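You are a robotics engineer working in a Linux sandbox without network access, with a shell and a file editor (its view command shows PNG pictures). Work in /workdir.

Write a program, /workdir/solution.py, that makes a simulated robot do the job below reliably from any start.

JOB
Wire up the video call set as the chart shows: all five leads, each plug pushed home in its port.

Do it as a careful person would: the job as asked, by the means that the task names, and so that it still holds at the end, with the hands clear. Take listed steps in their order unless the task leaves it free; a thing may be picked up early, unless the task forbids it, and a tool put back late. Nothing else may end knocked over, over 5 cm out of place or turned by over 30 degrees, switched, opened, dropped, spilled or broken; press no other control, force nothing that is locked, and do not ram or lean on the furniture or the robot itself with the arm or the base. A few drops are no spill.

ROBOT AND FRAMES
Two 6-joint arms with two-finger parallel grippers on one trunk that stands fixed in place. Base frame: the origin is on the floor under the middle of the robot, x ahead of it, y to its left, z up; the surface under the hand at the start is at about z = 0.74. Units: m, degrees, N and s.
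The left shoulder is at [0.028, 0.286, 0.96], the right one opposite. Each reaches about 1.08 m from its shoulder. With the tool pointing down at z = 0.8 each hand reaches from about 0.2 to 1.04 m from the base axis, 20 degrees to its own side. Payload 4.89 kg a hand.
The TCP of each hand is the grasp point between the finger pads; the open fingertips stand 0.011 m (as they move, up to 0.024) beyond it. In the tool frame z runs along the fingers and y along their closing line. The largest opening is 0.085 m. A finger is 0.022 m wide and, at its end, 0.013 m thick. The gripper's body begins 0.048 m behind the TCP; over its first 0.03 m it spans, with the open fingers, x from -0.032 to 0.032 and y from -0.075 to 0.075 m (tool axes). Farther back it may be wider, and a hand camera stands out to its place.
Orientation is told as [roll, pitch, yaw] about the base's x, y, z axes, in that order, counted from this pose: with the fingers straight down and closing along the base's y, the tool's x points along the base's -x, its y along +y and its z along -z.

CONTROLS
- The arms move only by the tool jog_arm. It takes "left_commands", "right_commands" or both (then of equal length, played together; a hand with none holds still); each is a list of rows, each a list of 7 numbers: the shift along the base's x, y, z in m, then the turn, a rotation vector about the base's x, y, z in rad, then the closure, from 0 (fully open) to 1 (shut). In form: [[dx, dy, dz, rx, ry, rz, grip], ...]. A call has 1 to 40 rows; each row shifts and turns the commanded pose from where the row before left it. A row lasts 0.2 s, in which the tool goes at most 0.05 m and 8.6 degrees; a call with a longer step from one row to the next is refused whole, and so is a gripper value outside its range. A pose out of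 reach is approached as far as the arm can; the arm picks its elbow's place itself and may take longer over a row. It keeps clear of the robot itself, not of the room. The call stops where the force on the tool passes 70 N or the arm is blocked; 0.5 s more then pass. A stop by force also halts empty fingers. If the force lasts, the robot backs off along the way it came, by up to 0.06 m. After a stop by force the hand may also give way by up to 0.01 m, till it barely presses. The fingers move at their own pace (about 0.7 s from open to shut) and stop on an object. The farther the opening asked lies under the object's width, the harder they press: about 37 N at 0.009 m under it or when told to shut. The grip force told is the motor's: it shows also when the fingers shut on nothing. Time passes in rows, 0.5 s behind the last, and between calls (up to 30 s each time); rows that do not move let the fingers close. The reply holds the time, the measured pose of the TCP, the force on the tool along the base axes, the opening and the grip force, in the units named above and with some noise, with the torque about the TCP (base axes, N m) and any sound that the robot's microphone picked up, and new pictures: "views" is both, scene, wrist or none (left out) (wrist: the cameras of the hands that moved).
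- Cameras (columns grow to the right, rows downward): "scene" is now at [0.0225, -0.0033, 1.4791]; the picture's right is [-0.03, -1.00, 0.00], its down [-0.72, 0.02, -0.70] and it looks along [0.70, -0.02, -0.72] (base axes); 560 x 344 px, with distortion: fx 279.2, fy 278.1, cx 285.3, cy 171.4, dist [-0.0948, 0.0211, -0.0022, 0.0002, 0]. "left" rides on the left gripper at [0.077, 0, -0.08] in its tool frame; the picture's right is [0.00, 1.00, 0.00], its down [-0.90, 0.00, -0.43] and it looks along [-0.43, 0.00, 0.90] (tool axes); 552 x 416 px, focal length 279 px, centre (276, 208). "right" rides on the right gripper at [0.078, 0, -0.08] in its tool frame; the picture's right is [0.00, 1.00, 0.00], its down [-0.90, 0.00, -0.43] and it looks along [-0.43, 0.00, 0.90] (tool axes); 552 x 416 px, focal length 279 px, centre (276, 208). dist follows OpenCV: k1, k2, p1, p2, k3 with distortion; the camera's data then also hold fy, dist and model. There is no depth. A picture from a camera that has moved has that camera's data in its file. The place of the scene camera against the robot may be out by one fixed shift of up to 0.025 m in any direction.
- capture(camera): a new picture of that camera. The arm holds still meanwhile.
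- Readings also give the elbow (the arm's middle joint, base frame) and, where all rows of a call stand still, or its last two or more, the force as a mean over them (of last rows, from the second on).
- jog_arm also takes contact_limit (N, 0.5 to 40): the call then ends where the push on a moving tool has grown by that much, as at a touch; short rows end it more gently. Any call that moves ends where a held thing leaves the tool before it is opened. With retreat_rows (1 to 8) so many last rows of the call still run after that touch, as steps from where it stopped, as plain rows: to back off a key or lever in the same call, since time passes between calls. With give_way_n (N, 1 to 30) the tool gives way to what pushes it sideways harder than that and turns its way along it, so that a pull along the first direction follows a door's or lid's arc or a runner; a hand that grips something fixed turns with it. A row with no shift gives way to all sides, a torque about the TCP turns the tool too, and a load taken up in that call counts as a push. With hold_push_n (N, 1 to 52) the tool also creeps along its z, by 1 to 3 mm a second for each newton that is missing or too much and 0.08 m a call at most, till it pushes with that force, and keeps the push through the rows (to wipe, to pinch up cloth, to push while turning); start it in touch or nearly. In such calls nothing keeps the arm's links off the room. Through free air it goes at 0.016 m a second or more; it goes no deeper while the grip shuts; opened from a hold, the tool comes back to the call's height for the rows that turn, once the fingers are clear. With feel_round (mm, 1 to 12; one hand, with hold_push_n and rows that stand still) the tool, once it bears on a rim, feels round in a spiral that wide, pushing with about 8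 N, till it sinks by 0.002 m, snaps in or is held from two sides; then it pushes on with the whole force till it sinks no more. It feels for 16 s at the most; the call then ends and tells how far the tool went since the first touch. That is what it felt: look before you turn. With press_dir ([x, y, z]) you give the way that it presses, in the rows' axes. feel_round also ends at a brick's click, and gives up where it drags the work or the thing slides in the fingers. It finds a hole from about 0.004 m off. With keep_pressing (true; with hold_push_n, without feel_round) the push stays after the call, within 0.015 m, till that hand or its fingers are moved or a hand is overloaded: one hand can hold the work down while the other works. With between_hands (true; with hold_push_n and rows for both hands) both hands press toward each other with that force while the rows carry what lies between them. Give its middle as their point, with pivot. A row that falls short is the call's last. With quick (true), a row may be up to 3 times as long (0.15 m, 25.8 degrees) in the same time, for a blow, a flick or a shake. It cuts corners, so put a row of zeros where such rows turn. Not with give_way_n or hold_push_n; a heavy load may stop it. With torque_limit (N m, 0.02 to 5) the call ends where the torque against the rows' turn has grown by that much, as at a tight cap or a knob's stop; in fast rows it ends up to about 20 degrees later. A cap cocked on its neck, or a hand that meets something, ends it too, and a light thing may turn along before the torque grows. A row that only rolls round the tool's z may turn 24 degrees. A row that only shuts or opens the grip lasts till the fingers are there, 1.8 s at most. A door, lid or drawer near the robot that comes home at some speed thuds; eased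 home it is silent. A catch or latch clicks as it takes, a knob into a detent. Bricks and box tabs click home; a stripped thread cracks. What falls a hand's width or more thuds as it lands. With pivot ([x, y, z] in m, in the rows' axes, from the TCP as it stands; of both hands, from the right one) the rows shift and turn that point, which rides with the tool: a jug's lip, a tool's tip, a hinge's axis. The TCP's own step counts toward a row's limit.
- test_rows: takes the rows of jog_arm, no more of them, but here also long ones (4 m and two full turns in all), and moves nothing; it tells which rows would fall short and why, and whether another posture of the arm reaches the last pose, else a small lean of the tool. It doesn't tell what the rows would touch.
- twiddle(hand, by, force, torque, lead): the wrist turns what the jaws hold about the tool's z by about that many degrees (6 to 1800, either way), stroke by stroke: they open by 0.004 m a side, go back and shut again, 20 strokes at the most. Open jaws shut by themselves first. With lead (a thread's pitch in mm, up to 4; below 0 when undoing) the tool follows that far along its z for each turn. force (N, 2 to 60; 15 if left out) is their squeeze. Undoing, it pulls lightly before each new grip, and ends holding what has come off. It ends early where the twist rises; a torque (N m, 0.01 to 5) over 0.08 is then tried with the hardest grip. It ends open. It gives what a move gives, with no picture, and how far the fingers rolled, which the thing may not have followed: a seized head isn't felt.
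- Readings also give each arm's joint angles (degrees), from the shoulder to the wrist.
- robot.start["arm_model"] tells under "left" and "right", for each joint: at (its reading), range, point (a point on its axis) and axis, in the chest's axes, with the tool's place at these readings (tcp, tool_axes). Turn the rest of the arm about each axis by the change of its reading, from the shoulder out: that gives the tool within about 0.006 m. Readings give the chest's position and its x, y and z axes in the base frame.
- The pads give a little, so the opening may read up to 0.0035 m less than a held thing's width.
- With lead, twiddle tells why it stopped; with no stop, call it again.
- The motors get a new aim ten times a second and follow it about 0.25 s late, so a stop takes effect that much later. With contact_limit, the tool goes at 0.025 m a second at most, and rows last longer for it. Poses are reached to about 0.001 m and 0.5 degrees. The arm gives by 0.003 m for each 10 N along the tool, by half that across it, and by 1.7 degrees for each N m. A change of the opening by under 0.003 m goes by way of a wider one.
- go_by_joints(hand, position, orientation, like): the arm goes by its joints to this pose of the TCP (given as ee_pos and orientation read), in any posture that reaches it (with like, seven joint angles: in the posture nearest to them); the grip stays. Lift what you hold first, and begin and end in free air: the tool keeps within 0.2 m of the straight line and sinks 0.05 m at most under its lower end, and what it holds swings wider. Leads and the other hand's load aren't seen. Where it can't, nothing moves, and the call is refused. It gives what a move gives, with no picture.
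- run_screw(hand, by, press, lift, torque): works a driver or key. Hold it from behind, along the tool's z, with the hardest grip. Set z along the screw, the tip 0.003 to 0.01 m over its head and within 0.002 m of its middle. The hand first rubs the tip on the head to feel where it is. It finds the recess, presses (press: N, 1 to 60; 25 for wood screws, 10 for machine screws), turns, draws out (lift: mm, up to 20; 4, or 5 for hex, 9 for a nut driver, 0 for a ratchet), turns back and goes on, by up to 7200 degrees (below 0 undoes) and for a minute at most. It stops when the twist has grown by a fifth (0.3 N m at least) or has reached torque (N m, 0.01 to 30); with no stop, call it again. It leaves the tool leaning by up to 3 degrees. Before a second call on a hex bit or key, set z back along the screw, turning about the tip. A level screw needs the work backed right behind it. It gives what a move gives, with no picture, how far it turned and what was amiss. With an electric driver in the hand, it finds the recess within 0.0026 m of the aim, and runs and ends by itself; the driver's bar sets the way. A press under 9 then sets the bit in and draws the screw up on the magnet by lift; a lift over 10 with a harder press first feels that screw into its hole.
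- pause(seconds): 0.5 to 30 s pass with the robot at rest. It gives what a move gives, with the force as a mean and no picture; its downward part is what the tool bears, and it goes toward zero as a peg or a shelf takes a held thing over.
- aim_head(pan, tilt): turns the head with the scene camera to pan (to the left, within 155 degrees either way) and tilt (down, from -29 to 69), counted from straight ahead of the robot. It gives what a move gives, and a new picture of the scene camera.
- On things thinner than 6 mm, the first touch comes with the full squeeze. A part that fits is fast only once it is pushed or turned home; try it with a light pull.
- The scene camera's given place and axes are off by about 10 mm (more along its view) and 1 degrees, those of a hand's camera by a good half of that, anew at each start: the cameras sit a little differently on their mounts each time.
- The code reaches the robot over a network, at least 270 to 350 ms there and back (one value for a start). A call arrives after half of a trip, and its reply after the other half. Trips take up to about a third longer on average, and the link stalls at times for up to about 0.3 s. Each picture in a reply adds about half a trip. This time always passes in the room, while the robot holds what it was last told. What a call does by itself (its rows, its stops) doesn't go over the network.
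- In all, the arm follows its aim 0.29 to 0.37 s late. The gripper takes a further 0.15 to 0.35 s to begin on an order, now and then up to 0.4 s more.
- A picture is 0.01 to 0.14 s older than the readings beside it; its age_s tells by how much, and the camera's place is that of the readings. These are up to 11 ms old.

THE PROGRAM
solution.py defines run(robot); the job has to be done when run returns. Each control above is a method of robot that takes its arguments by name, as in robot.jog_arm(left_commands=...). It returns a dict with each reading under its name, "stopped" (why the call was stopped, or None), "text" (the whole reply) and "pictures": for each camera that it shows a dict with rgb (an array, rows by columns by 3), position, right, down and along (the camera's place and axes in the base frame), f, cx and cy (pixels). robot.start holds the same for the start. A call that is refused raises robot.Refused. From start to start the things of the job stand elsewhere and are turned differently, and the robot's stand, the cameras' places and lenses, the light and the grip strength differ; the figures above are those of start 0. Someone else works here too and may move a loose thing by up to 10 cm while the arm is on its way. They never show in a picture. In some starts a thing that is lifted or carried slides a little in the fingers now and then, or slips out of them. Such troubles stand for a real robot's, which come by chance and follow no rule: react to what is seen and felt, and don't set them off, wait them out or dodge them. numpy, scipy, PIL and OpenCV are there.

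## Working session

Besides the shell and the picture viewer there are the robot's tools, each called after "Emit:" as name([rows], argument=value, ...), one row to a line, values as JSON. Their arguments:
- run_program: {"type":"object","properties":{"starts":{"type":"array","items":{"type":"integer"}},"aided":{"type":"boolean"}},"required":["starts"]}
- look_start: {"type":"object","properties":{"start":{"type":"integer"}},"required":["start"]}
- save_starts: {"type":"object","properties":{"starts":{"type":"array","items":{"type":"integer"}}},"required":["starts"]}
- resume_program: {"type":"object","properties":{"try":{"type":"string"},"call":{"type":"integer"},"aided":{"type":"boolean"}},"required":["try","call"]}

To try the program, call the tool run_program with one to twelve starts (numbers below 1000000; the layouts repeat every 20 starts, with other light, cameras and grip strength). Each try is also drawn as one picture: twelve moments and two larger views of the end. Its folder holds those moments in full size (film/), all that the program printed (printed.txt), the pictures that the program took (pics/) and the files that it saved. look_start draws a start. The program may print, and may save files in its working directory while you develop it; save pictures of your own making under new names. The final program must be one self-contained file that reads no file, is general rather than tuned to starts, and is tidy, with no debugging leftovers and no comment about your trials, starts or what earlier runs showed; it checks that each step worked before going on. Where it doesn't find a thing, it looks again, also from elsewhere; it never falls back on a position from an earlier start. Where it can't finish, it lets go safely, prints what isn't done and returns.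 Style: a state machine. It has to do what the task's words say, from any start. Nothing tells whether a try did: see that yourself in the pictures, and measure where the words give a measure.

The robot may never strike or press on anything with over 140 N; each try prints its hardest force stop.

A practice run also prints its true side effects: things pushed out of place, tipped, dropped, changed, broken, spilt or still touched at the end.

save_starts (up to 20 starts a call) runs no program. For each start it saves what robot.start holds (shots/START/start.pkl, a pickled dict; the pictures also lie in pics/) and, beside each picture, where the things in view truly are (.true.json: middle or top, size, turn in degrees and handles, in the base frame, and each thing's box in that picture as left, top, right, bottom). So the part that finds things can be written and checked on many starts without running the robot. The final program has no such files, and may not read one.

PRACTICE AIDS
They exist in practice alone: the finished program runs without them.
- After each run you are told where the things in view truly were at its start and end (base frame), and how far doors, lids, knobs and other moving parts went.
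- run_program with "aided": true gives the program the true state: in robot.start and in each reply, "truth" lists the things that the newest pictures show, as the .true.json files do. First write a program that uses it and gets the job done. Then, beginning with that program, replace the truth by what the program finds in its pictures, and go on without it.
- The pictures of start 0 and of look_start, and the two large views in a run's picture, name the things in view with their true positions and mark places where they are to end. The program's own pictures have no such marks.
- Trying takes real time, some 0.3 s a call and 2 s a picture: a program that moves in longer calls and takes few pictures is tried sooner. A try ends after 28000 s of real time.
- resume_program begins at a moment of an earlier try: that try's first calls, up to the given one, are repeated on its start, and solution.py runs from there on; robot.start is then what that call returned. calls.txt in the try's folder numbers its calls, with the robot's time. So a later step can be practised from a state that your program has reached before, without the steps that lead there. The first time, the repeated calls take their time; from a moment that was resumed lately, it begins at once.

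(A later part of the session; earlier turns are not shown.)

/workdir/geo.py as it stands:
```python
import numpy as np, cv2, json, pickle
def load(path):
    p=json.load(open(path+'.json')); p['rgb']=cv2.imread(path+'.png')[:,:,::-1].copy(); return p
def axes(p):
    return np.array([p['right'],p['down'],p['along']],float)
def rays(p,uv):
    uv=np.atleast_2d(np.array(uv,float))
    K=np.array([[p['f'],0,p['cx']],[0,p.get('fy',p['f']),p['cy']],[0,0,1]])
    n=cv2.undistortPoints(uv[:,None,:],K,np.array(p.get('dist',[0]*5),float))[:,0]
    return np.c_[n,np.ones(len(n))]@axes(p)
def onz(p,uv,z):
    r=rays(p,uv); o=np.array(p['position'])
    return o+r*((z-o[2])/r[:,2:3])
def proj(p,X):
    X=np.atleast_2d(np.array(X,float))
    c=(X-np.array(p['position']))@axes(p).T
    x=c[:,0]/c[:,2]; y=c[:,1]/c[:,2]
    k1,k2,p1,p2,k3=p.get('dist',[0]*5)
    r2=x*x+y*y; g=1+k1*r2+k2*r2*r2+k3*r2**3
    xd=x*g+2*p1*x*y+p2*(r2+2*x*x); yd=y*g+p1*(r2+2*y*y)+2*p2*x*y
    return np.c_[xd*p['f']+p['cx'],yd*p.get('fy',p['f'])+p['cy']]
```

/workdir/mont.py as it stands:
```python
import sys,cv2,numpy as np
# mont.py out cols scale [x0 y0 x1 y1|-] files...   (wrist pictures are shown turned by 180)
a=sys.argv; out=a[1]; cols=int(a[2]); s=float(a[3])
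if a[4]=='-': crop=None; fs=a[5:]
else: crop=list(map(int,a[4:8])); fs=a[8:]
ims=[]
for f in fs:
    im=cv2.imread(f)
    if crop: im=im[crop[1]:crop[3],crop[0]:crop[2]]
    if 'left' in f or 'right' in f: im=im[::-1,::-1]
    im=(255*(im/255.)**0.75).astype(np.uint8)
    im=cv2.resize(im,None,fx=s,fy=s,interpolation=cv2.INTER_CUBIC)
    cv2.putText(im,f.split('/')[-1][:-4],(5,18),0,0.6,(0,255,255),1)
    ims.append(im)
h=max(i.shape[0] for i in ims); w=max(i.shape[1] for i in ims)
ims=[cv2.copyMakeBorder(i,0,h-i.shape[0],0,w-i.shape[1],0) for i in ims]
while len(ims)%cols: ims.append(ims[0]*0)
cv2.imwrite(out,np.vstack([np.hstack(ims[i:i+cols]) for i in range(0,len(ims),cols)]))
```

Emit:
run_program(starts=[0,2,3,6,8,11,12,16,17,18])

```text
start 0: the program ran to its end; ended at 4 s after 1 calls; force stops 0; side effects: none; picture: runs/003_start0/film.png
truly, at the start (base frame, m): green lead middle [0.584, 0.083, 0.742]; green plug middle [0.715, 0.106, 0.745], turned -93.0 degrees; green plug middle [0.713, 0.032, 0.745], turned -103.0 degrees; red lead middle [0.645, 0.259, 0.742]; red plug middle [0.774, 0.23, 0.745], turned -116.0 degrees; red plug middle [0.748, 0.176, 0.745], turned -116.0 degrees; blue lead middle [0.659, 0.049, 0.743]; blue plug middle [0.787, 0.072, 0.745], turned -89.0 degrees; blue plug middle [0.79, 0.012, 0.745], turned -95.0 degrees; yellow lead middle [0.574, -0.235, 0.743]; yellow plug middle [0.703, -0.19, 0.746], turned -84.0 degrees; yellow plug middle [0.705, -0.25, 0.746], turned -78.0 degrees; white lead middle [0.679, -0.209, 0.742]; white plug middle [0.802, -0.165, 0.746], turned -84.0 degrees; white plug middle [0.812, -0.224, 0.746], turned -83.0 degrees; orange drive middle [0.61, -0.54, 0.748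], turned -87.0 degrees
truly, at the end (base frame, m): green lead middle [0.584, 0.083, 0.742]; green plug middle [0.715, 0.106, 0.745], turned -93.0 degrees; green plug middle [0.713, 0.032, 0.745], turned -103.0 degrees; red lead middle [0.645, 0.259, 0.742]; red plug middle [0.774, 0.23, 0.745], turned -116.0 degrees; red plug middle [0.748, 0.176, 0.745], turned -116.0 degrees; blue lead middle [0.659, 0.049, 0.743]; blue plug middle [0.787, 0.072, 0.745], turned -89.0 degrees; blue plug middle [0.79, 0.012, 0.745], turned -95.0 degrees; yellow lead middle [0.574, -0.235, 0.743]; yellow plug middle [0.703, -0.19, 0.746], turned -84.0 degrees; yellow plug middle [0.705, -0.25, 0.746], turned -78.0 degrees; white lead middle [0.679, -0.209, 0.742]; white plug middle [0.802, -0.165, 0.746], turned -84.0 degrees; white plug middle [0.812, -0.224, 0.746], turned -83.0 degrees; power supply middle [0.67, 0.4, 0.781], turned 0.0 degrees
 t=3.3 left [0.5507, 0.1793, 1.0006] [-0.3, -22.1, 0.1] err [ 0.7 -0.7  0.6] F [0.14, -0.15, 0.03] T [0.01, -0.01, 0.0] w 0.0001 29.6 None []
 t=3.3 right [0.5484, -0.2206, 1.0002] [-0.3, -21.9, -0.1] err [-1.6 -0.6  0.2] F [-0.35, -0.16, 0.04] T [-0.01, 0.01, 0.0] w 0.0001 29.6 None []

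start 2: the program ran to its end; ended at 4 s after 1 calls; force stops 0; side effects: none; picture: runs/003_start2/film.png
truly, at the start (base frame, m): green lead middle [0.495, 0.186, 0.742]; green plug middle [0.622, 0.235, 0.745], turned -85.0 degrees; green plug middle [0.627, 0.175, 0.745], turned -85.0 degrees; red lead middle [0.369, 0.253, 0.742]; red plug middle [0.496, 0.291, 0.745], turned -86.0 degrees; red plug middle [0.5, 0.231, 0.745], turned -86.0 degrees; blue lead middle [0.455, -0.021, 0.742]; blue plug middle [0.574, 0.049, 0.745], turned -72.0 degrees; blue plug middle [0.582, -0.011, 0.745], turned -70.0 degrees; yellow lead middle [0.492, -0.169, 0.742]; yellow plug middle [0.631, -0.173, 0.746], turned -117.0 degrees; yellow plug middle [0.604, -0.227, 0.746], turned -117.0 degrees; white lead middle [0.414, -0.1, 0.743]; white plug middle [0.538, -0.068, 0.746], turned -89.0 degrees; white plug middle [0.549, -0.125, 0.746], turned -92.0 degrees; power supply middle [0.47, 0.5, 0.781], turned 0.0 degrees
truly, at the end (base frame, m): green lead middle [0.495, 0.186, 0.742]; green plug middle [0.622, 0.235, 0.745], turned -85.0 degrees; green plug middle [0.627, 0.175, 0.745], turned -85.0 degrees; red lead middle [0.369, 0.253, 0.742]; red plug middle [0.496, 0.291, 0.745], turned -86.0 degrees; red plug middle [0.5, 0.231, 0.745], turned -86.0 degrees; blue lead middle [0.455, -0.021, 0.742]; blue plug middle [0.574, 0.049, 0.745], turned -72.0 degrees; blue plug middle [0.582, -0.011, 0.745], turned -70.0 degrees; yellow lead middle [0.492, -0.169, 0.742]; yellow plug middle [0.631, -0.173, 0.746], turned -117.0 degrees; yellow plug middle [0.604, -0.227, 0.746], turned -117.0 degrees; white lead middle [0.414, -0.1, 0.743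]; white plug middle [0.538, -0.068, 0.746], turned -89.0 degrees; white plug middle [0.549, -0.125, 0.746], turned -92.0 degrees; blue drive middle [0.56, -0.44, 0.748], turned -94.0 degrees
 t=3.2 left [0.5499, 0.1793, 1.0001] [0.1, -21.8, 0.1] err [-0.1 -0.7  0.1] F [-0.22, -0.31, 0.17] T [-0.03, 0.01, 0.03] w 0.0 19.7 None []
 t=3.2 right [0.5511, -0.2193, 1.0003] [-0.3, -21.9, 0.1] err [1.1 0.7 0.3] F [0.02, -0.32, -0.15] T [0.03, 0.0, 0.0] w 0.0 20.1 None []

start 3: the program ran to its end; ended at 4 s after 1 calls; force stops 0; side effects: none; picture: runs/003_start3/film.png
truly, at the start (base frame, m): green lead middle [0.61, 0.212, 0.742]; green plug middle [0.744, 0.226, 0.745], turned -97.0 degrees; green plug middle [0.737, 0.167, 0.745], turned -97.0 degrees; red lead middle [0.622, 0.363, 0.742]; red plug middle [0.736, 0.43, 0.745], turned -73.0 degrees; red plug middle [0.754, 0.373, 0.745], turned -73.0 degrees; blue lead middle [0.66, -0.042, 0.743]; blue plug middle [0.752, 0.046, 0.745], turned -64.0 degrees; blue plug middle [0.791, -0.001, 0.745], turned -59.0 degrees; yellow lead middle [0.652, -0.228, 0.742]; yellow plug middle [0.767, -0.158, 0.746], turned -71.0 degrees; yellow plug middle [0.787, -0.215, 0.746], turned -72.0 degrees; white lead middle [0.545, -0.101, 0.742]; white plug middle [0.659, -0.033, 0.746], turned -71.0 degrees; white plug middle [0.677, -0.09, 0.746], turned -72.0 degrees; power supply middle [0.62, 0.55, 0.781], turned 0.0 degrees
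truly, at the end (base frame, m): green lead middle [0.61, 0.212, 0.742]; green plug middle [0.744, 0.226, 0.745], turned -97.0 degrees; green plug middle [0.737, 0.167, 0.745], turned -97.0 degrees; red lead middle [0.622, 0.363, 0.742]; red plug middle [0.736, 0.43, 0.745], turned -73.0 degrees; red plug middle [0.754, 0.373, 0.745], turned -73.0 degrees; blue lead middle [0.66, -0.042, 0.743]; blue plug middle [0.752, 0.046, 0.745], turned -64.0 degrees; blue plug middle [0.791, -0.001, 0.745], turned -59.0 degrees; yellow lead middle [0.652, -0.228, 0.742]; yellow plug middle [0.767, -0.158, 0.746], turned -71.0 degrees; yellow plug middle [0.787, -0.215, 0.746], turned -72.0 degrees; white lead middle [0.545, -0.101, 0.742]; white plug middle [0.659, -0.033, 0.746], turned -71.0 degrees; white plug middle [0.677, -0.09, 0.746], turned -72.0 degrees; orange drive middle [0.56, -0.39, 0.748], turned -87.0 degrees
 t=3.4 left [0.5501, 0.1792, 0.9994] [0.2, -21.9, -0.1] err [ 0.1 -0.8 -0.6] F [0.2, -0.3, 0.13] T [0.03, 0.01, 0.0] w 0.0 21.6 None []
 t=3.4 right [0.5498, -0.2201, 1.0002] [0.0, -21.9, -0.3] err [-0.2 -0.1  0.2] F [0.05, -0.42, 0.13] T [-0.03, -0.04, 0.0] w 0.0 20.9 None []

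start 6: the program ran to its end; ended at 4 s after 1 calls; force stops 0; side effects: none; picture: runs/003_start6/film.png
truly, at the start (base frame, m): green lead middle [0.513, 0.1, 0.742]; green plug middle [0.639, 0.051, 0.745], turned -124.0 degrees; green plug middle [0.605, 0.002, 0.745], turned -124.0 degrees; red lead middle [0.539, 0.227, 0.742]; red plug middle [0.671, 0.209, 0.745], turned -111.0 degrees; red plug middle [0.649, 0.153, 0.745], turned -111.0 degrees; blue lead middle [0.53, -0.034, 0.742]; blue plug middle [0.657, -0.075, 0.745], turned -121.0 degrees; blue plug middle [0.626, -0.126, 0.745], turned -121.0 degrees; yellow lead middle [0.546, -0.363, 0.742]; yellow plug middle [0.678, -0.341, 0.746], turned -93.0 degrees; yellow plug middle [0.675, -0.4, 0.746], turned -93.0 degrees; white lead middle [0.468, -0.236, 0.742]; white plug middle [0.598, -0.209, 0.746], turned -91.0 degrees; white plug middle [0.597, -0.269, 0.746], turned -91.0 degrees; power supply middle [0.57, 0.35, 0.781], turned 0.0 degrees
truly, at the end (base frame, m): green lead middle [0.513, 0.1, 0.742]; green plug middle [0.639, 0.051, 0.745], turned -124.0 degrees; green plug middle [0.605, 0.002, 0.745], turned -124.0 degrees; red lead middle [0.539, 0.227, 0.742]; red plug middle [0.671, 0.209, 0.745], turned -111.0 degrees; red plug middle [0.649, 0.153, 0.745], turned -111.0 degrees; blue lead middle [0.53, -0.034, 0.742]; blue plug middle [0.657, -0.075, 0.745], turned -121.0 degrees; blue plug middle [0.626, -0.126, 0.745], turned -121.0 degrees; yellow lead middle [0.546, -0.363, 0.742]; yellow plug middle [0.678, -0.341, 0.746], turned -93.0 degrees; yellow plug middle [0.675, -0.4, 0.746], turned -93.0 degrees; white lead middle [0.468, -0.236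, 0.742]; white plug middle [0.598, -0.209, 0.746], turned -91.0 degrees; white plug middle [0.597, -0.269, 0.746], turned -91.0 degrees; power supply middle [0.57, 0.35, 0.781], turned 0.0 degrees
 t=3.3 left [0.5509, 0.1822, 0.9997] [-0.2, -21.9, 0.0] err [ 0.9  2.2 -0.3] F [-0.11, 0.01, -0.13] T [0.02, -0.02, 0.0] w 0.0001 22.7 None []
 t=3.3 right [0.5478, -0.2206, 0.999] [-0.1, -22.1, -0.1] err [-2.2 -0.6 -1. ] F [0.16, -0.05, 0.17] T [-0.01, 0.02, 0.01] w 0.0001 26.1 None []

start 8: the program ran to its end; ended at 4 s after 1 calls; force stops 0; side effects: none; picture: runs/003_start8/film.png
truly, at the start (base frame, m): green lead middle [0.563, -0.01, 0.743]; green plug middle [0.667, 0.077, 0.745], turned -63.0 degrees; green plug middle [0.693, 0.022, 0.745], turned -62.0 degrees; red lead middle [0.623, 0.116, 0.742]; red plug middle [0.722, 0.204, 0.745], turned -62.0 degrees; red plug middle [0.75, 0.151, 0.745], turned -62.0 degrees; blue lead middle [0.585, -0.081, 0.743]; blue plug middle [0.714, -0.05, 0.745], turned -87.0 degrees; blue plug middle [0.715, -0.107, 0.745], turned -90.0 degrees; yellow lead middle [0.655, -0.44, 0.742]; yellow plug middle [0.751, -0.345, 0.746], turned -58.0 degrees; yellow plug middle [0.782, -0.396, 0.746], turned -58.0 degrees; white lead middle [0.635, -0.213, 0.742]; white plug middle [0.764, -0.183, 0.746], turned -90.0 degrees; white plug middle [0.764, -0.243, 0.746], turned -90.0 degrees; power supply middle [0.62, 0.4, 0.781], turned 0.0 degrees
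truly, at the end (base frame, m): green lead middle [0.563, -0.01, 0.743]; green plug middle [0.667, 0.077, 0.745], turned -63.0 degrees; green plug middle [0.693, 0.022, 0.745], turned -62.0 degrees; red lead middle [0.623, 0.116, 0.742]; red plug middle [0.722, 0.204, 0.745], turned -62.0 degrees; red plug middle [0.75, 0.151, 0.745], turned -62.0 degrees; blue lead middle [0.585, -0.081, 0.743]; blue plug middle [0.714, -0.05, 0.745], turned -87.0 degrees; blue plug middle [0.715, -0.107, 0.745], turned -90.0 degrees; yellow lead middle [0.655, -0.44, 0.742]; yellow plug middle [0.751, -0.345, 0.746], turned -58.0 degrees; yellow plug middle [0.782, -0.396, 0.746], turned -58.0 degrees; white lead middle [0.635, -0.213, 0.742]; white plug middle [0.764, -0.183, 0.746], turned -90.0 degrees; white plug middle [0.764, -0.243, 0.746], turned -90.0 degrees; power supply middle [0.62, 0.4, 0.781], turned 0.0 degrees
 t=3.2 left [0.5501, 0.1799, 0.9983] [0.2, -21.8, -0.1] err [ 0.1 -0.1 -1.7] F [-0.01, 0.17, 0.31] T [0.0, 0.01, -0.05] w 0.0 15.0 None []
 t=3.2 right [0.5497, -0.2197, 0.9995] [-0.1, -22.1, -0.1] err [-0.3  0.3 -0.5] F [-0.03, -0.15, 0.28] T [0.0, -0.01, 0.0] w 0.0 16.9 None []

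start 11: the program ran to its end; ended at 4 s after 1 calls; force stops 0; side effects: none; picture: runs/003_start11/film.png
truly, at the start (base frame, m): green lead middle [0.376, -0.019, 0.761]; green plug middle [0.505, 0.03, 0.745], turned 117.0 degrees; green plug middle [0.491, -0.073, 0.745], turned 39.0 degrees; red lead middle [0.486, 0.203, 0.742]; red plug middle [0.614, 0.166, 0.745], turned -119.0 degrees; red plug middle [0.584, 0.114, 0.745], turned -119.0 degrees; blue lead middle [0.498, -0.176, 0.742]; blue plug middle [0.614, -0.112, 0.745], turned -76.0 degrees; blue plug middle [0.631, -0.17, 0.745], turned -74.0 degrees; yellow lead middle [0.42, -0.407, 0.742]; yellow plug middle [0.553, -0.387, 0.746], turned -94.0 degrees; yellow plug middle [0.548, -0.446, 0.746], turned -94.0 degrees; white lead middle [0.406, -0.102, 0.743]; white plug middle [0.538, -0.098, 0.746], turned -100.0 degrees; white plug middle [0.527, -0.157, 0.747], turned -104.0 degrees; power supply middle [0.47, 0.35, 0.781], turned 0.0 degrees
truly, at the end (base frame, m): green lead middle [0.376, -0.019, 0.761]; green plug middle [0.505, 0.03, 0.745], turned 117.0 degrees; green plug middle [0.491, -0.073, 0.745], turned 39.0 degrees; red lead middle [0.486, 0.203, 0.742]; red plug middle [0.614, 0.166, 0.745], turned -119.0 degrees; red plug middle [0.584, 0.114, 0.745], turned -119.0 degrees; blue lead middle [0.498, -0.176, 0.742]; blue plug middle [0.614, -0.112, 0.745], turned -76.0 degrees; blue plug middle [0.631, -0.17, 0.745], turned -74.0 degrees; yellow lead middle [0.42, -0.407, 0.742]; yellow plug middle [0.553, -0.387, 0.746], turned -94.0 degrees; yellow plug middle [0.548, -0.446, 0.746], turned -94.0 degrees; white lead middle [0.406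, -0.102, 0.743]; white plug middle [0.538, -0.098, 0.746], turned -100.0 degrees; white plug middle [0.527, -0.157, 0.747], turned -104.0 degrees; power supply middle [0.47, 0.35, 0.781], turned 0.0 degrees
 t=3.3 left [0.5495, 0.179, 0.9983] [0.0, -21.9, -0.3] err [-0.5 -1.  -1.7] F [0.04, 0.28, 0.33] T [-0.03, -0.01, 0.01] w 0.0 34.9 None []
 t=3.3 right [0.5502, -0.2205, 0.9993] [0.1, -21.8, -0.2] err [ 0.2 -0.5 -0.7] F [0.25, 0.24, -0.25] T [0.03, -0.02, -0.02] w 0.0004 35.2 None []

start 12: the program ran to its end; ended at 4 s after 1 calls; force stops 0; side effects: none; picture: runs/003_start12/film.png
truly, at the start (base frame, m): green lead middle [0.55, 0.355, 0.743]; green plug middle [0.684, 0.345, 0.745], turned -107.0 degrees; green plug middle [0.667, 0.288, 0.745], turned -107.0 degrees; red lead middle [0.472, 0.387, 0.742]; red plug middle [0.603, 0.402, 0.745], turned -97.0 degrees; red plug middle [0.596, 0.342, 0.745], turned -97.0 degrees; blue lead middle [0.539, 0.019, 0.743]; blue plug middle [0.627, 0.116, 0.745], turned -56.0 degrees; blue plug middle [0.663, 0.068, 0.745], turned -58.0 degrees; yellow lead middle [0.437, -0.247, 0.742]; yellow plug middle [0.542, -0.163, 0.746], turned -64.0 degrees; yellow plug middle [0.568, -0.217, 0.746], turned -64.0 degrees; white lead middle [0.531, -0.065, 0.743]; white plug middle [0.656, -0.02, 0.746], turned -82.0 degrees; white plug middle [0.662, -0.079, 0.746], turned -86.0 degrees; power supply middle [0.52, 0.55, 0.781], turned 0.0 degrees
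truly, at the end (base frame, m): green lead middle [0.55, 0.355, 0.743]; green plug middle [0.684, 0.345, 0.745], turned -107.0 degrees; green plug middle [0.667, 0.288, 0.745], turned -107.0 degrees; red lead middle [0.472, 0.387, 0.742]; red plug middle [0.603, 0.402, 0.745], turned -97.0 degrees; red plug middle [0.596, 0.342, 0.745], turned -97.0 degrees; blue lead middle [0.539, 0.019, 0.743]; blue plug middle [0.627, 0.116, 0.745], turned -56.0 degrees; blue plug middle [0.663, 0.068, 0.745], turned -58.0 degrees; yellow lead middle [0.437, -0.247, 0.742]; yellow plug middle [0.542, -0.163, 0.746], turned -64.0 degrees; yellow plug middle [0.568, -0.217, 0.746], turned -64.0 degrees; white lead middle [0.531, -0.065, 0.743]; white plug middle [0.656, -0.02, 0.746], turned -82.0 degrees; white plug middle [0.662, -0.079, 0.746], turned -86.0 degrees; blue drive middle [0.61, -0.39, 0.748], turned -94.0 degrees
 t=3.2 left [0.551, 0.1807, 1.0004] [0.2, -22.2, -0.1] err [1.  0.7 0.4] F [0.02, -0.21, 0.22] T [0.04, -0.02, -0.02] w 0.0002 19.7 None []
 t=3.2 right [0.5484, -0.2204, 1.001] [0.1, -22.0, -0.2] err [-1.6 -0.4  1. ] F [-0.09, 0.03, -0.02] T [0.03, -0.02, 0.02] w 0.0002 18.7 None []

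start 16: the program ran to its end; ended at 4 s after 1 calls; force stops 0; side effects: none; picture: runs/003_start16/film.png
truly, at the start (base frame, m): green lead middle [0.584, 0.125, 0.742]; green plug middle [0.694, 0.203, 0.745], turned -67.0 degrees; green plug middle [0.717, 0.148, 0.745], turned -67.0 degrees; red lead middle [0.468, 0.193, 0.742]; red plug middle [0.574, 0.273, 0.745], turned -66.0 degrees; red plug middle [0.598, 0.218, 0.745], turned -66.0 degrees; blue lead middle [0.606, -0.014, 0.742]; blue plug middle [0.738, 0.003, 0.745], turned -96.0 degrees; blue plug middle [0.732, -0.057, 0.745], turned -96.0 degrees; yellow lead middle [0.429, -0.31, 0.741]; yellow plug middle [0.521, -0.213, 0.746], turned -56.0 degrees; yellow plug middle [0.555, -0.263, 0.746], turned -56.0 degrees; white lead middle [0.565, -0.14, 0.742]; white plug middle [0.696, -0.159, 0.746], turned -111.0 degrees; white plug middle [0.674, -0.215, 0.746], turned -111.0 degrees; power supply middle [0.57, 0.45, 0.781], turned 0.0 degrees
truly, at the end (base frame, m): green lead middle [0.584, 0.125, 0.742]; green plug middle [0.694, 0.203, 0.745], turned -67.0 degrees; green plug middle [0.717, 0.148, 0.745], turned -67.0 degrees; red lead middle [0.468, 0.193, 0.742]; red plug middle [0.574, 0.273, 0.745], turned -66.0 degrees; red plug middle [0.598, 0.218, 0.745], turned -66.0 degrees; blue lead middle [0.606, -0.014, 0.742]; blue plug middle [0.738, 0.003, 0.745], turned -96.0 degrees; blue plug middle [0.732, -0.057, 0.745], turned -96.0 degrees; yellow lead middle [0.429, -0.31, 0.741]; yellow plug middle [0.521, -0.213, 0.746], turned -56.0 degrees; yellow plug middle [0.555, -0.263, 0.746], turned -56.0 degrees; white lead middle [0.565, -0.14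, 0.742]; white plug middle [0.696, -0.159, 0.746], turned -111.0 degrees; white plug middle [0.674, -0.215, 0.746], turned -111.0 degrees; power supply middle [0.57, 0.45, 0.781], turned 0.0 degrees
 t=3.3 left [0.5496, 0.1819, 1.0005] [0.0, -22.2, 0.2] err [-0.4  1.9  0.5] F [-0.24, -0.35, 0.23] T [-0.01, 0.01, 0.04] w 0.0 31.9 None []
 t=3.3 right [0.5496, -0.2214, 1.0015] [0.0, -22.2, 0.0] err [-0.4 -1.4  1.5] F [-0.16, 0.11, 0.15] T [0.02, -0.03, -0.03] w 0.0001 32.6 None []

start 17: the program ran to its end; ended at 4 s after 1 calls; force stops 0; side effects: none; picture: runs/003_start17/film.png
truly, at the start (base frame, m): green lead middle [0.538, 0.208, 0.744]; green plug middle [0.665, 0.245, 0.745], turned -85.0 degrees; green plug middle [0.669, 0.185, 0.745], turned -86.0 degrees; red lead middle [0.411, 0.244, 0.742]; red plug middle [0.543, 0.238, 0.745], turned -106.0 degrees; red plug middle [0.527, 0.18, 0.745], turned -106.0 degrees; blue lead middle [0.513, 0.108, 0.742]; blue plug middle [0.645, 0.103, 0.745], turned -105.0 degrees; blue plug middle [0.629, 0.045, 0.745], turned -105.0 degrees; yellow lead middle [0.525, -0.219, 0.742]; yellow plug middle [0.65, -0.167, 0.746], turned -80.0 degrees; yellow plug middle [0.66, -0.226, 0.746], turned -80.0 degrees; white lead middle [0.453, 0.0, 0.742]; white plug middle [0.584, -0.017, 0.746], turned -110.0 degrees; white plug middle [0.563, -0.073, 0.746], turned -110.0 degrees; power supply middle [0.52, 0.5, 0.781], turned 0.0 degrees
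truly, at the end (base frame, m): green lead middle [0.538, 0.208, 0.744]; green plug middle [0.665, 0.245, 0.745], turned -85.0 degrees; green plug middle [0.669, 0.185, 0.745], turned -86.0 degrees; red lead middle [0.411, 0.244, 0.742]; red plug middle [0.543, 0.238, 0.745], turned -106.0 degrees; red plug middle [0.527, 0.18, 0.745], turned -106.0 degrees; blue lead middle [0.513, 0.108, 0.742]; blue plug middle [0.645, 0.103, 0.745], turned -105.0 degrees; blue plug middle [0.629, 0.045, 0.745], turned -105.0 degrees; yellow lead middle [0.525, -0.219, 0.742]; yellow plug middle [0.65, -0.167, 0.746], turned -80.0 degrees; yellow plug middle [0.66, -0.226, 0.746], turned -80.0 degrees; white lead middle [0.453, 0.0, 0.742]; white plug middle [0.584, -0.017, 0.746], turned -110.0 degrees; white plug middle [0.563, -0.073, 0.746], turned -110.0 degrees; blue drive middle [0.61, -0.44, 0.748], turned -94.0 degrees
 t=3.4 left [0.5499, 0.179, 1.0011] [0.1, -22.0, 0.2] err [-0.1 -1.   1.1] F [0.38, -0.24, 0.21] T [-0.02, 0.02, -0.01] w 0.0 36.1 None []
 t=3.4 right [0.5489, -0.2189, 1.0001] [-0.2, -22.3, 0.1] err [-1.1  1.1  0.1] F [0.1, 0.14, 0.13] T [0.01, 0.02, 0.01] w 0.0 36.2 None []

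start 18: the program ran to its end; ended at 4 s after 1 calls; force stops 0; side effects: none; picture: runs/003_start18/film.png
truly, at the start (base frame, m): green lead middle [0.556, 0.08, 0.742]; green plug middle [0.685, 0.116, 0.745], turned -87.0 degrees; green plug middle [0.688, 0.059, 0.745], turned -87.0 degrees; red lead middle [0.588, 0.202, 0.742]; red plug middle [0.72, 0.212, 0.745], turned -99.0 degrees; red plug middle [0.711, 0.153, 0.745], turned -99.0 degrees; blue lead middle [0.598, 0.014, 0.744]; blue plug middle [0.721, -0.038, 0.745], turned -122.0 degrees; blue plug middle [0.684, -0.085, 0.745], turned -124.0 degrees; yellow lead middle [0.534, -0.334, 0.742]; yellow plug middle [0.657, -0.279, 0.746], turned -79.0 degrees; yellow plug middle [0.669, -0.338, 0.746], turned -79.0 degrees; white lead middle [0.624, -0.234, 0.742]; white plug middle [0.734, -0.161, 0.746], turned -69.0 degrees; white plug middle [0.755, -0.217, 0.746], turned -69.0 degrees; power supply middle [0.62, 0.4, 0.781], turned 0.0 degrees
truly, at the end (base frame, m): green lead middle [0.556, 0.08, 0.742]; green plug middle [0.685, 0.116, 0.745], turned -87.0 degrees; green plug middle [0.688, 0.059, 0.745], turned -87.0 degrees; red lead middle [0.588, 0.202, 0.742]; red plug middle [0.72, 0.212, 0.745], turned -99.0 degrees; red plug middle [0.711, 0.153, 0.745], turned -99.0 degrees; blue lead middle [0.598, 0.014, 0.744]; blue plug middle [0.721, -0.038, 0.745], turned -122.0 degrees; blue plug middle [0.684, -0.085, 0.745], turned -124.0 degrees; yellow lead middle [0.534, -0.334, 0.742]; yellow plug middle [0.657, -0.279, 0.746], turned -79.0 degrees; yellow plug middle [0.669, -0.338, 0.746], turned -79.0 degrees; white lead middle [0.624, -0.234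, 0.742]; white plug middle [0.734, -0.161, 0.746], turned -69.0 degrees; white plug middle [0.755, -0.217, 0.746], turned -69.0 degrees; power supply middle [0.62, 0.4, 0.781], turned 0.0 degrees
 t=3.2 left [0.5498, 0.18, 1.0007] [-0.3, -22.0, 0.2] err [-0.2  0.   0.7] F [-0.02, 0.24, -0.21] T [0.0, 0.0, 0.02] w 0.0 24.0 None []
 t=3.2 right [0.5504, -0.2195, 1.0008] [0.4, -21.9, -0.2] err [0.4 0.5 0.8] F [-0.09, 0.32, -0.12] T [-0.01, 0.01, -0.02] w 0.0 24.2 None []
```

```bash
cd /workdir; python3 mont.py v/a.png 3 1.05 - runs/003_start{0,11,18}/pics/001_left.png runs/003_start{0,11,18}/pics/001_right.png; python3 - <<'E'
from geo import *
np.set_printoptions(precision=2,suppress=True,linewidth=200)
for s in range(0,20,2):
  for c in ('left','right'):
    p=load(f'shots/{s}/pics/000_{c}'); im=p['rgb'].astype(float)
    th=json.load(open(f'shots/{s}/pics/000_{c}.true.json'))['things']
    hsv=cv2.cvtColor(p['rgb'],cv2.COLOR_RGB2HSV)
    m=(hsv[...,0]>8)&(hsv[...,0]<24)&(hsv[...,1]>70)&(hsv[...,2]>70)
    wood=np.median(im[m],axis=0); out=f'{s} {c} wood {wood}'
    seen=set()
    for t in th:
        if 'plug' in t['name'] and 'box' in t and t['name'] not in seen:
            b=t['box']; pt=im[max(b[1]-3,0):b[3]+3,max(b[0]-3,0):b[2]+3].reshape(-1,3)/wood
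            d=np.linalg.norm(pt/pt.sum(1,keepdims=True)-1/3,axis=1)*(pt.max(1)>0.5)
            seen.add(t['name']); out+=f" {t['name'][0]}{np.median(pt[np.argsort(-d)[:40]],axis=0)}"
    print(out)
E
```

```text
0 left wood [123.  91.  58.] g[0.3  0.98 0.53] r[0.98 0.18 0.12] b[0.18 0.57 1.59] y[0.88 0.83 0.03] w[1.32 1.58 2.17]
0 right wood [145. 114.  75.] b[0.12 0.37 1.13] y[0.92 0.89 0.04] w[1.14 1.37 1.87]
2 left wood [132. 101.  70.] g[0.23 0.63 0.29] r[0.62 0.16 0.1 ] b[0.09 0.24 0.74]
2 right wood [137. 106.  72.] g[0.19 0.74 0.33] r[0.68 0.09 0.03] b[0.18 0.57 1.55] y[0.95 0.92 0.1 ] w[1.17 1.39 1.88]
4 left wood [149. 119.  81.] g[0.32 0.97 0.64] r[0.91 0.24 0.22] b[0.25 0.64 1.63] y[0.87 0.82 0.02] w[1.18 1.41 1.89]
4 right wood [147. 115.  77.] g[0.18 0.65 0.23] b[0.11 0.34 1.03] y[1.19 1.19 0.19] w[1.17 1.41 1.9 ]
6 left wood [127.  98.  68.] g[0.2  0.66 0.29] r[0.76 0.17 0.1 ] b[0.09 0.23 0.74]
6 right wood [148. 118.  82.] g[0.18 0.69 0.32] b[0.12 0.41 1.17] y[1.04 1.03 0.1 ] w[1.16 1.38 1.84]
8 left wood [151. 118.  83.] g[0.26 0.65 0.35] r[1.01 0.29 0.28] b[0.1  0.25 0.77] w[0.78 0.87 1.06]
8 right wood [133. 107.  73.] g[0.28 0.86 0.55] r[0.66 0.13 0.06] b[0.2  0.58 1.51] y[1.01 0.99 0.16] w[1.1  1.31 1.75]
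10 left wood [115.  91.  62.] g[0.26 0.86 0.44] r[0.77 0.19 0.08] b[0.07 0.25 0.85] w[0.74 0.81 0.95]
10 right wood [134. 108.  73.] g[0.13 0.67 0.22] r[0.69 0.1  0.04] b[0.18 0.57 1.55] y[0.74 0.68 0.  ] w[1.23 1.47 2.  ]
12 left wood [123.  96.  63.] g[0.26 0.95 0.52] r[1.   0.24 0.2 ] b[0.2  0.59 1.6 ] w[1.17 1.4  1.9 ]
12 right wood [123.  94.  59.] g[0.16 0.63 0.19] b[0.18 0.57 1.64] y[1.19 1.18 0.14] w[1.19 1.41 1.98]
14 left wood [124.  98.  67.] g[0.17 0.6  0.25] r[0.77 0.25 0.16] b[0.06 0.18 0.64]
14 right wood [149. 120.  84.] g[0.59 0.54 0.39] b[0.11 0.35 1.02] y[1.17 1.16 0.23] w[1.11 1.31 1.76]
16 left wood [138. 111.  76.] g[0.24 0.7  0.35] r[0.99 0.35 0.34] b[0.06 0.22 0.76]
16 right wood [129. 105.  69.] b[0.12 0.4  1.12] y[1.03 1.   0.31] w[1.23 1.43 1.9 ]
18 left wood [122.  92.  62.] g[0.31 0.96 0.56] r[0.98 0.21 0.16] b[0.3  0.68 1.71] w[1.33 1.58 2.08]
18 right wood [113.  88.  59.] g[0.15 0.59 0.17] b[0.15 0.55 1.56] y[1.18 1.18 0.14] w[1.14 1.38 1.88]<stdin>:14: RuntimeWarning: invalid value encountered in divide
```

View /workdir/v/a.png

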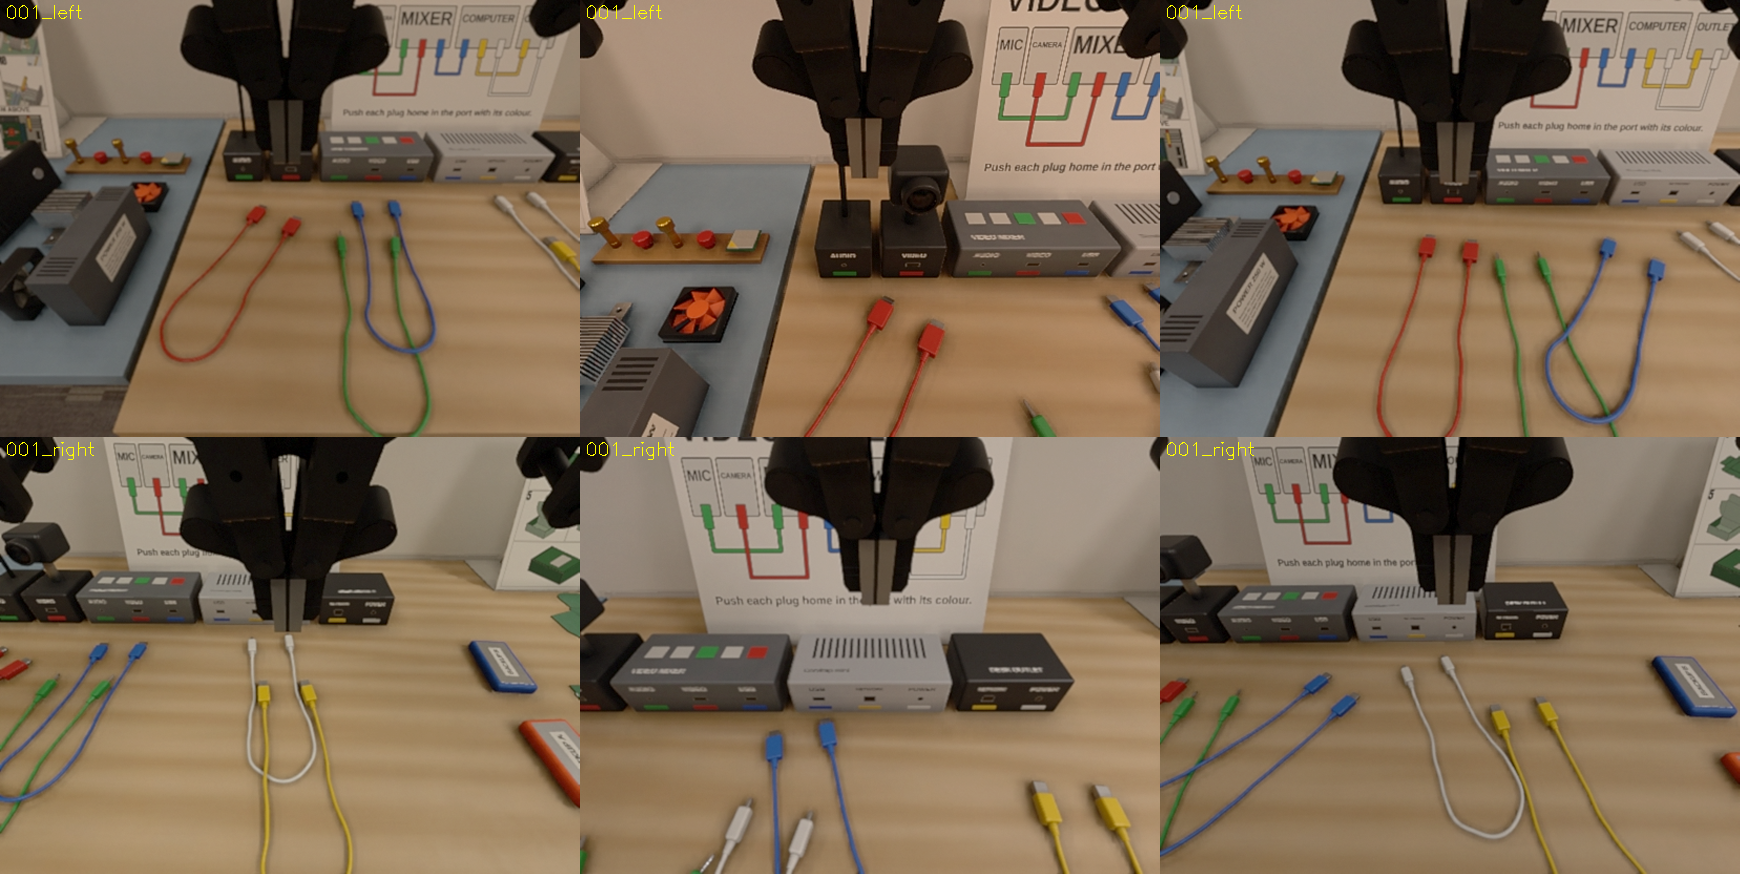

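```bash
cd /workdir; python3 - <<'E'
from geo import *
P='runs/002_start0/pics/'
rows=[]
for f,yc in [('003_right',-0.335),('007_right',-0.165),('010_right',0.0),('017_left',0.045),('020_left',0.2)]:
    p=load(P+f)
    res=0.0002
    y=yc+np.arange(0.16,-0.16,-res); z=np.arange(0.80,0.735,-res)
    Y,Z=np.meshgrid(y,z); X=np.c_[np.full(Y.size,0.86),Y.ravel(),Z.ravel()]
    uv=proj(p,X).reshape(*Y.shape,2).astype(np.float32)
    im=cv2.remap(p['rgb'],uv[...,0],uv[...,1],cv2.INTER_CUBIC)[:,:,::-1].copy()
    im=(255*(im/255.)**0.7).astype(np.uint8)
    for yy in np.arange(-0.5,0.4,0.02):
        u=int((y[0]-yy)/res)
        if 0<=u<len(y): cv2.line(im,(u,0),(u,12),(0,255,255),1); cv2.putText(im,'%d'%round(yy*1000),(u+2,22),0,0.45,(0,255,255),1)
    for zz in np.arange(0.74,0.80,0.01):
        v=int((z[0]-zz)/res); cv2.line(im,(0,v),(12,v),(0,255,255),1); cv2.putText(im,'%d'%round(zz*1000),(14,v+4),0,0.45,(0,255,255),1)
    rows.append(im[:,:1600])
cv2.imwrite('v/a.png',np.vstack(rows))
E
```

```text
(no output)
```

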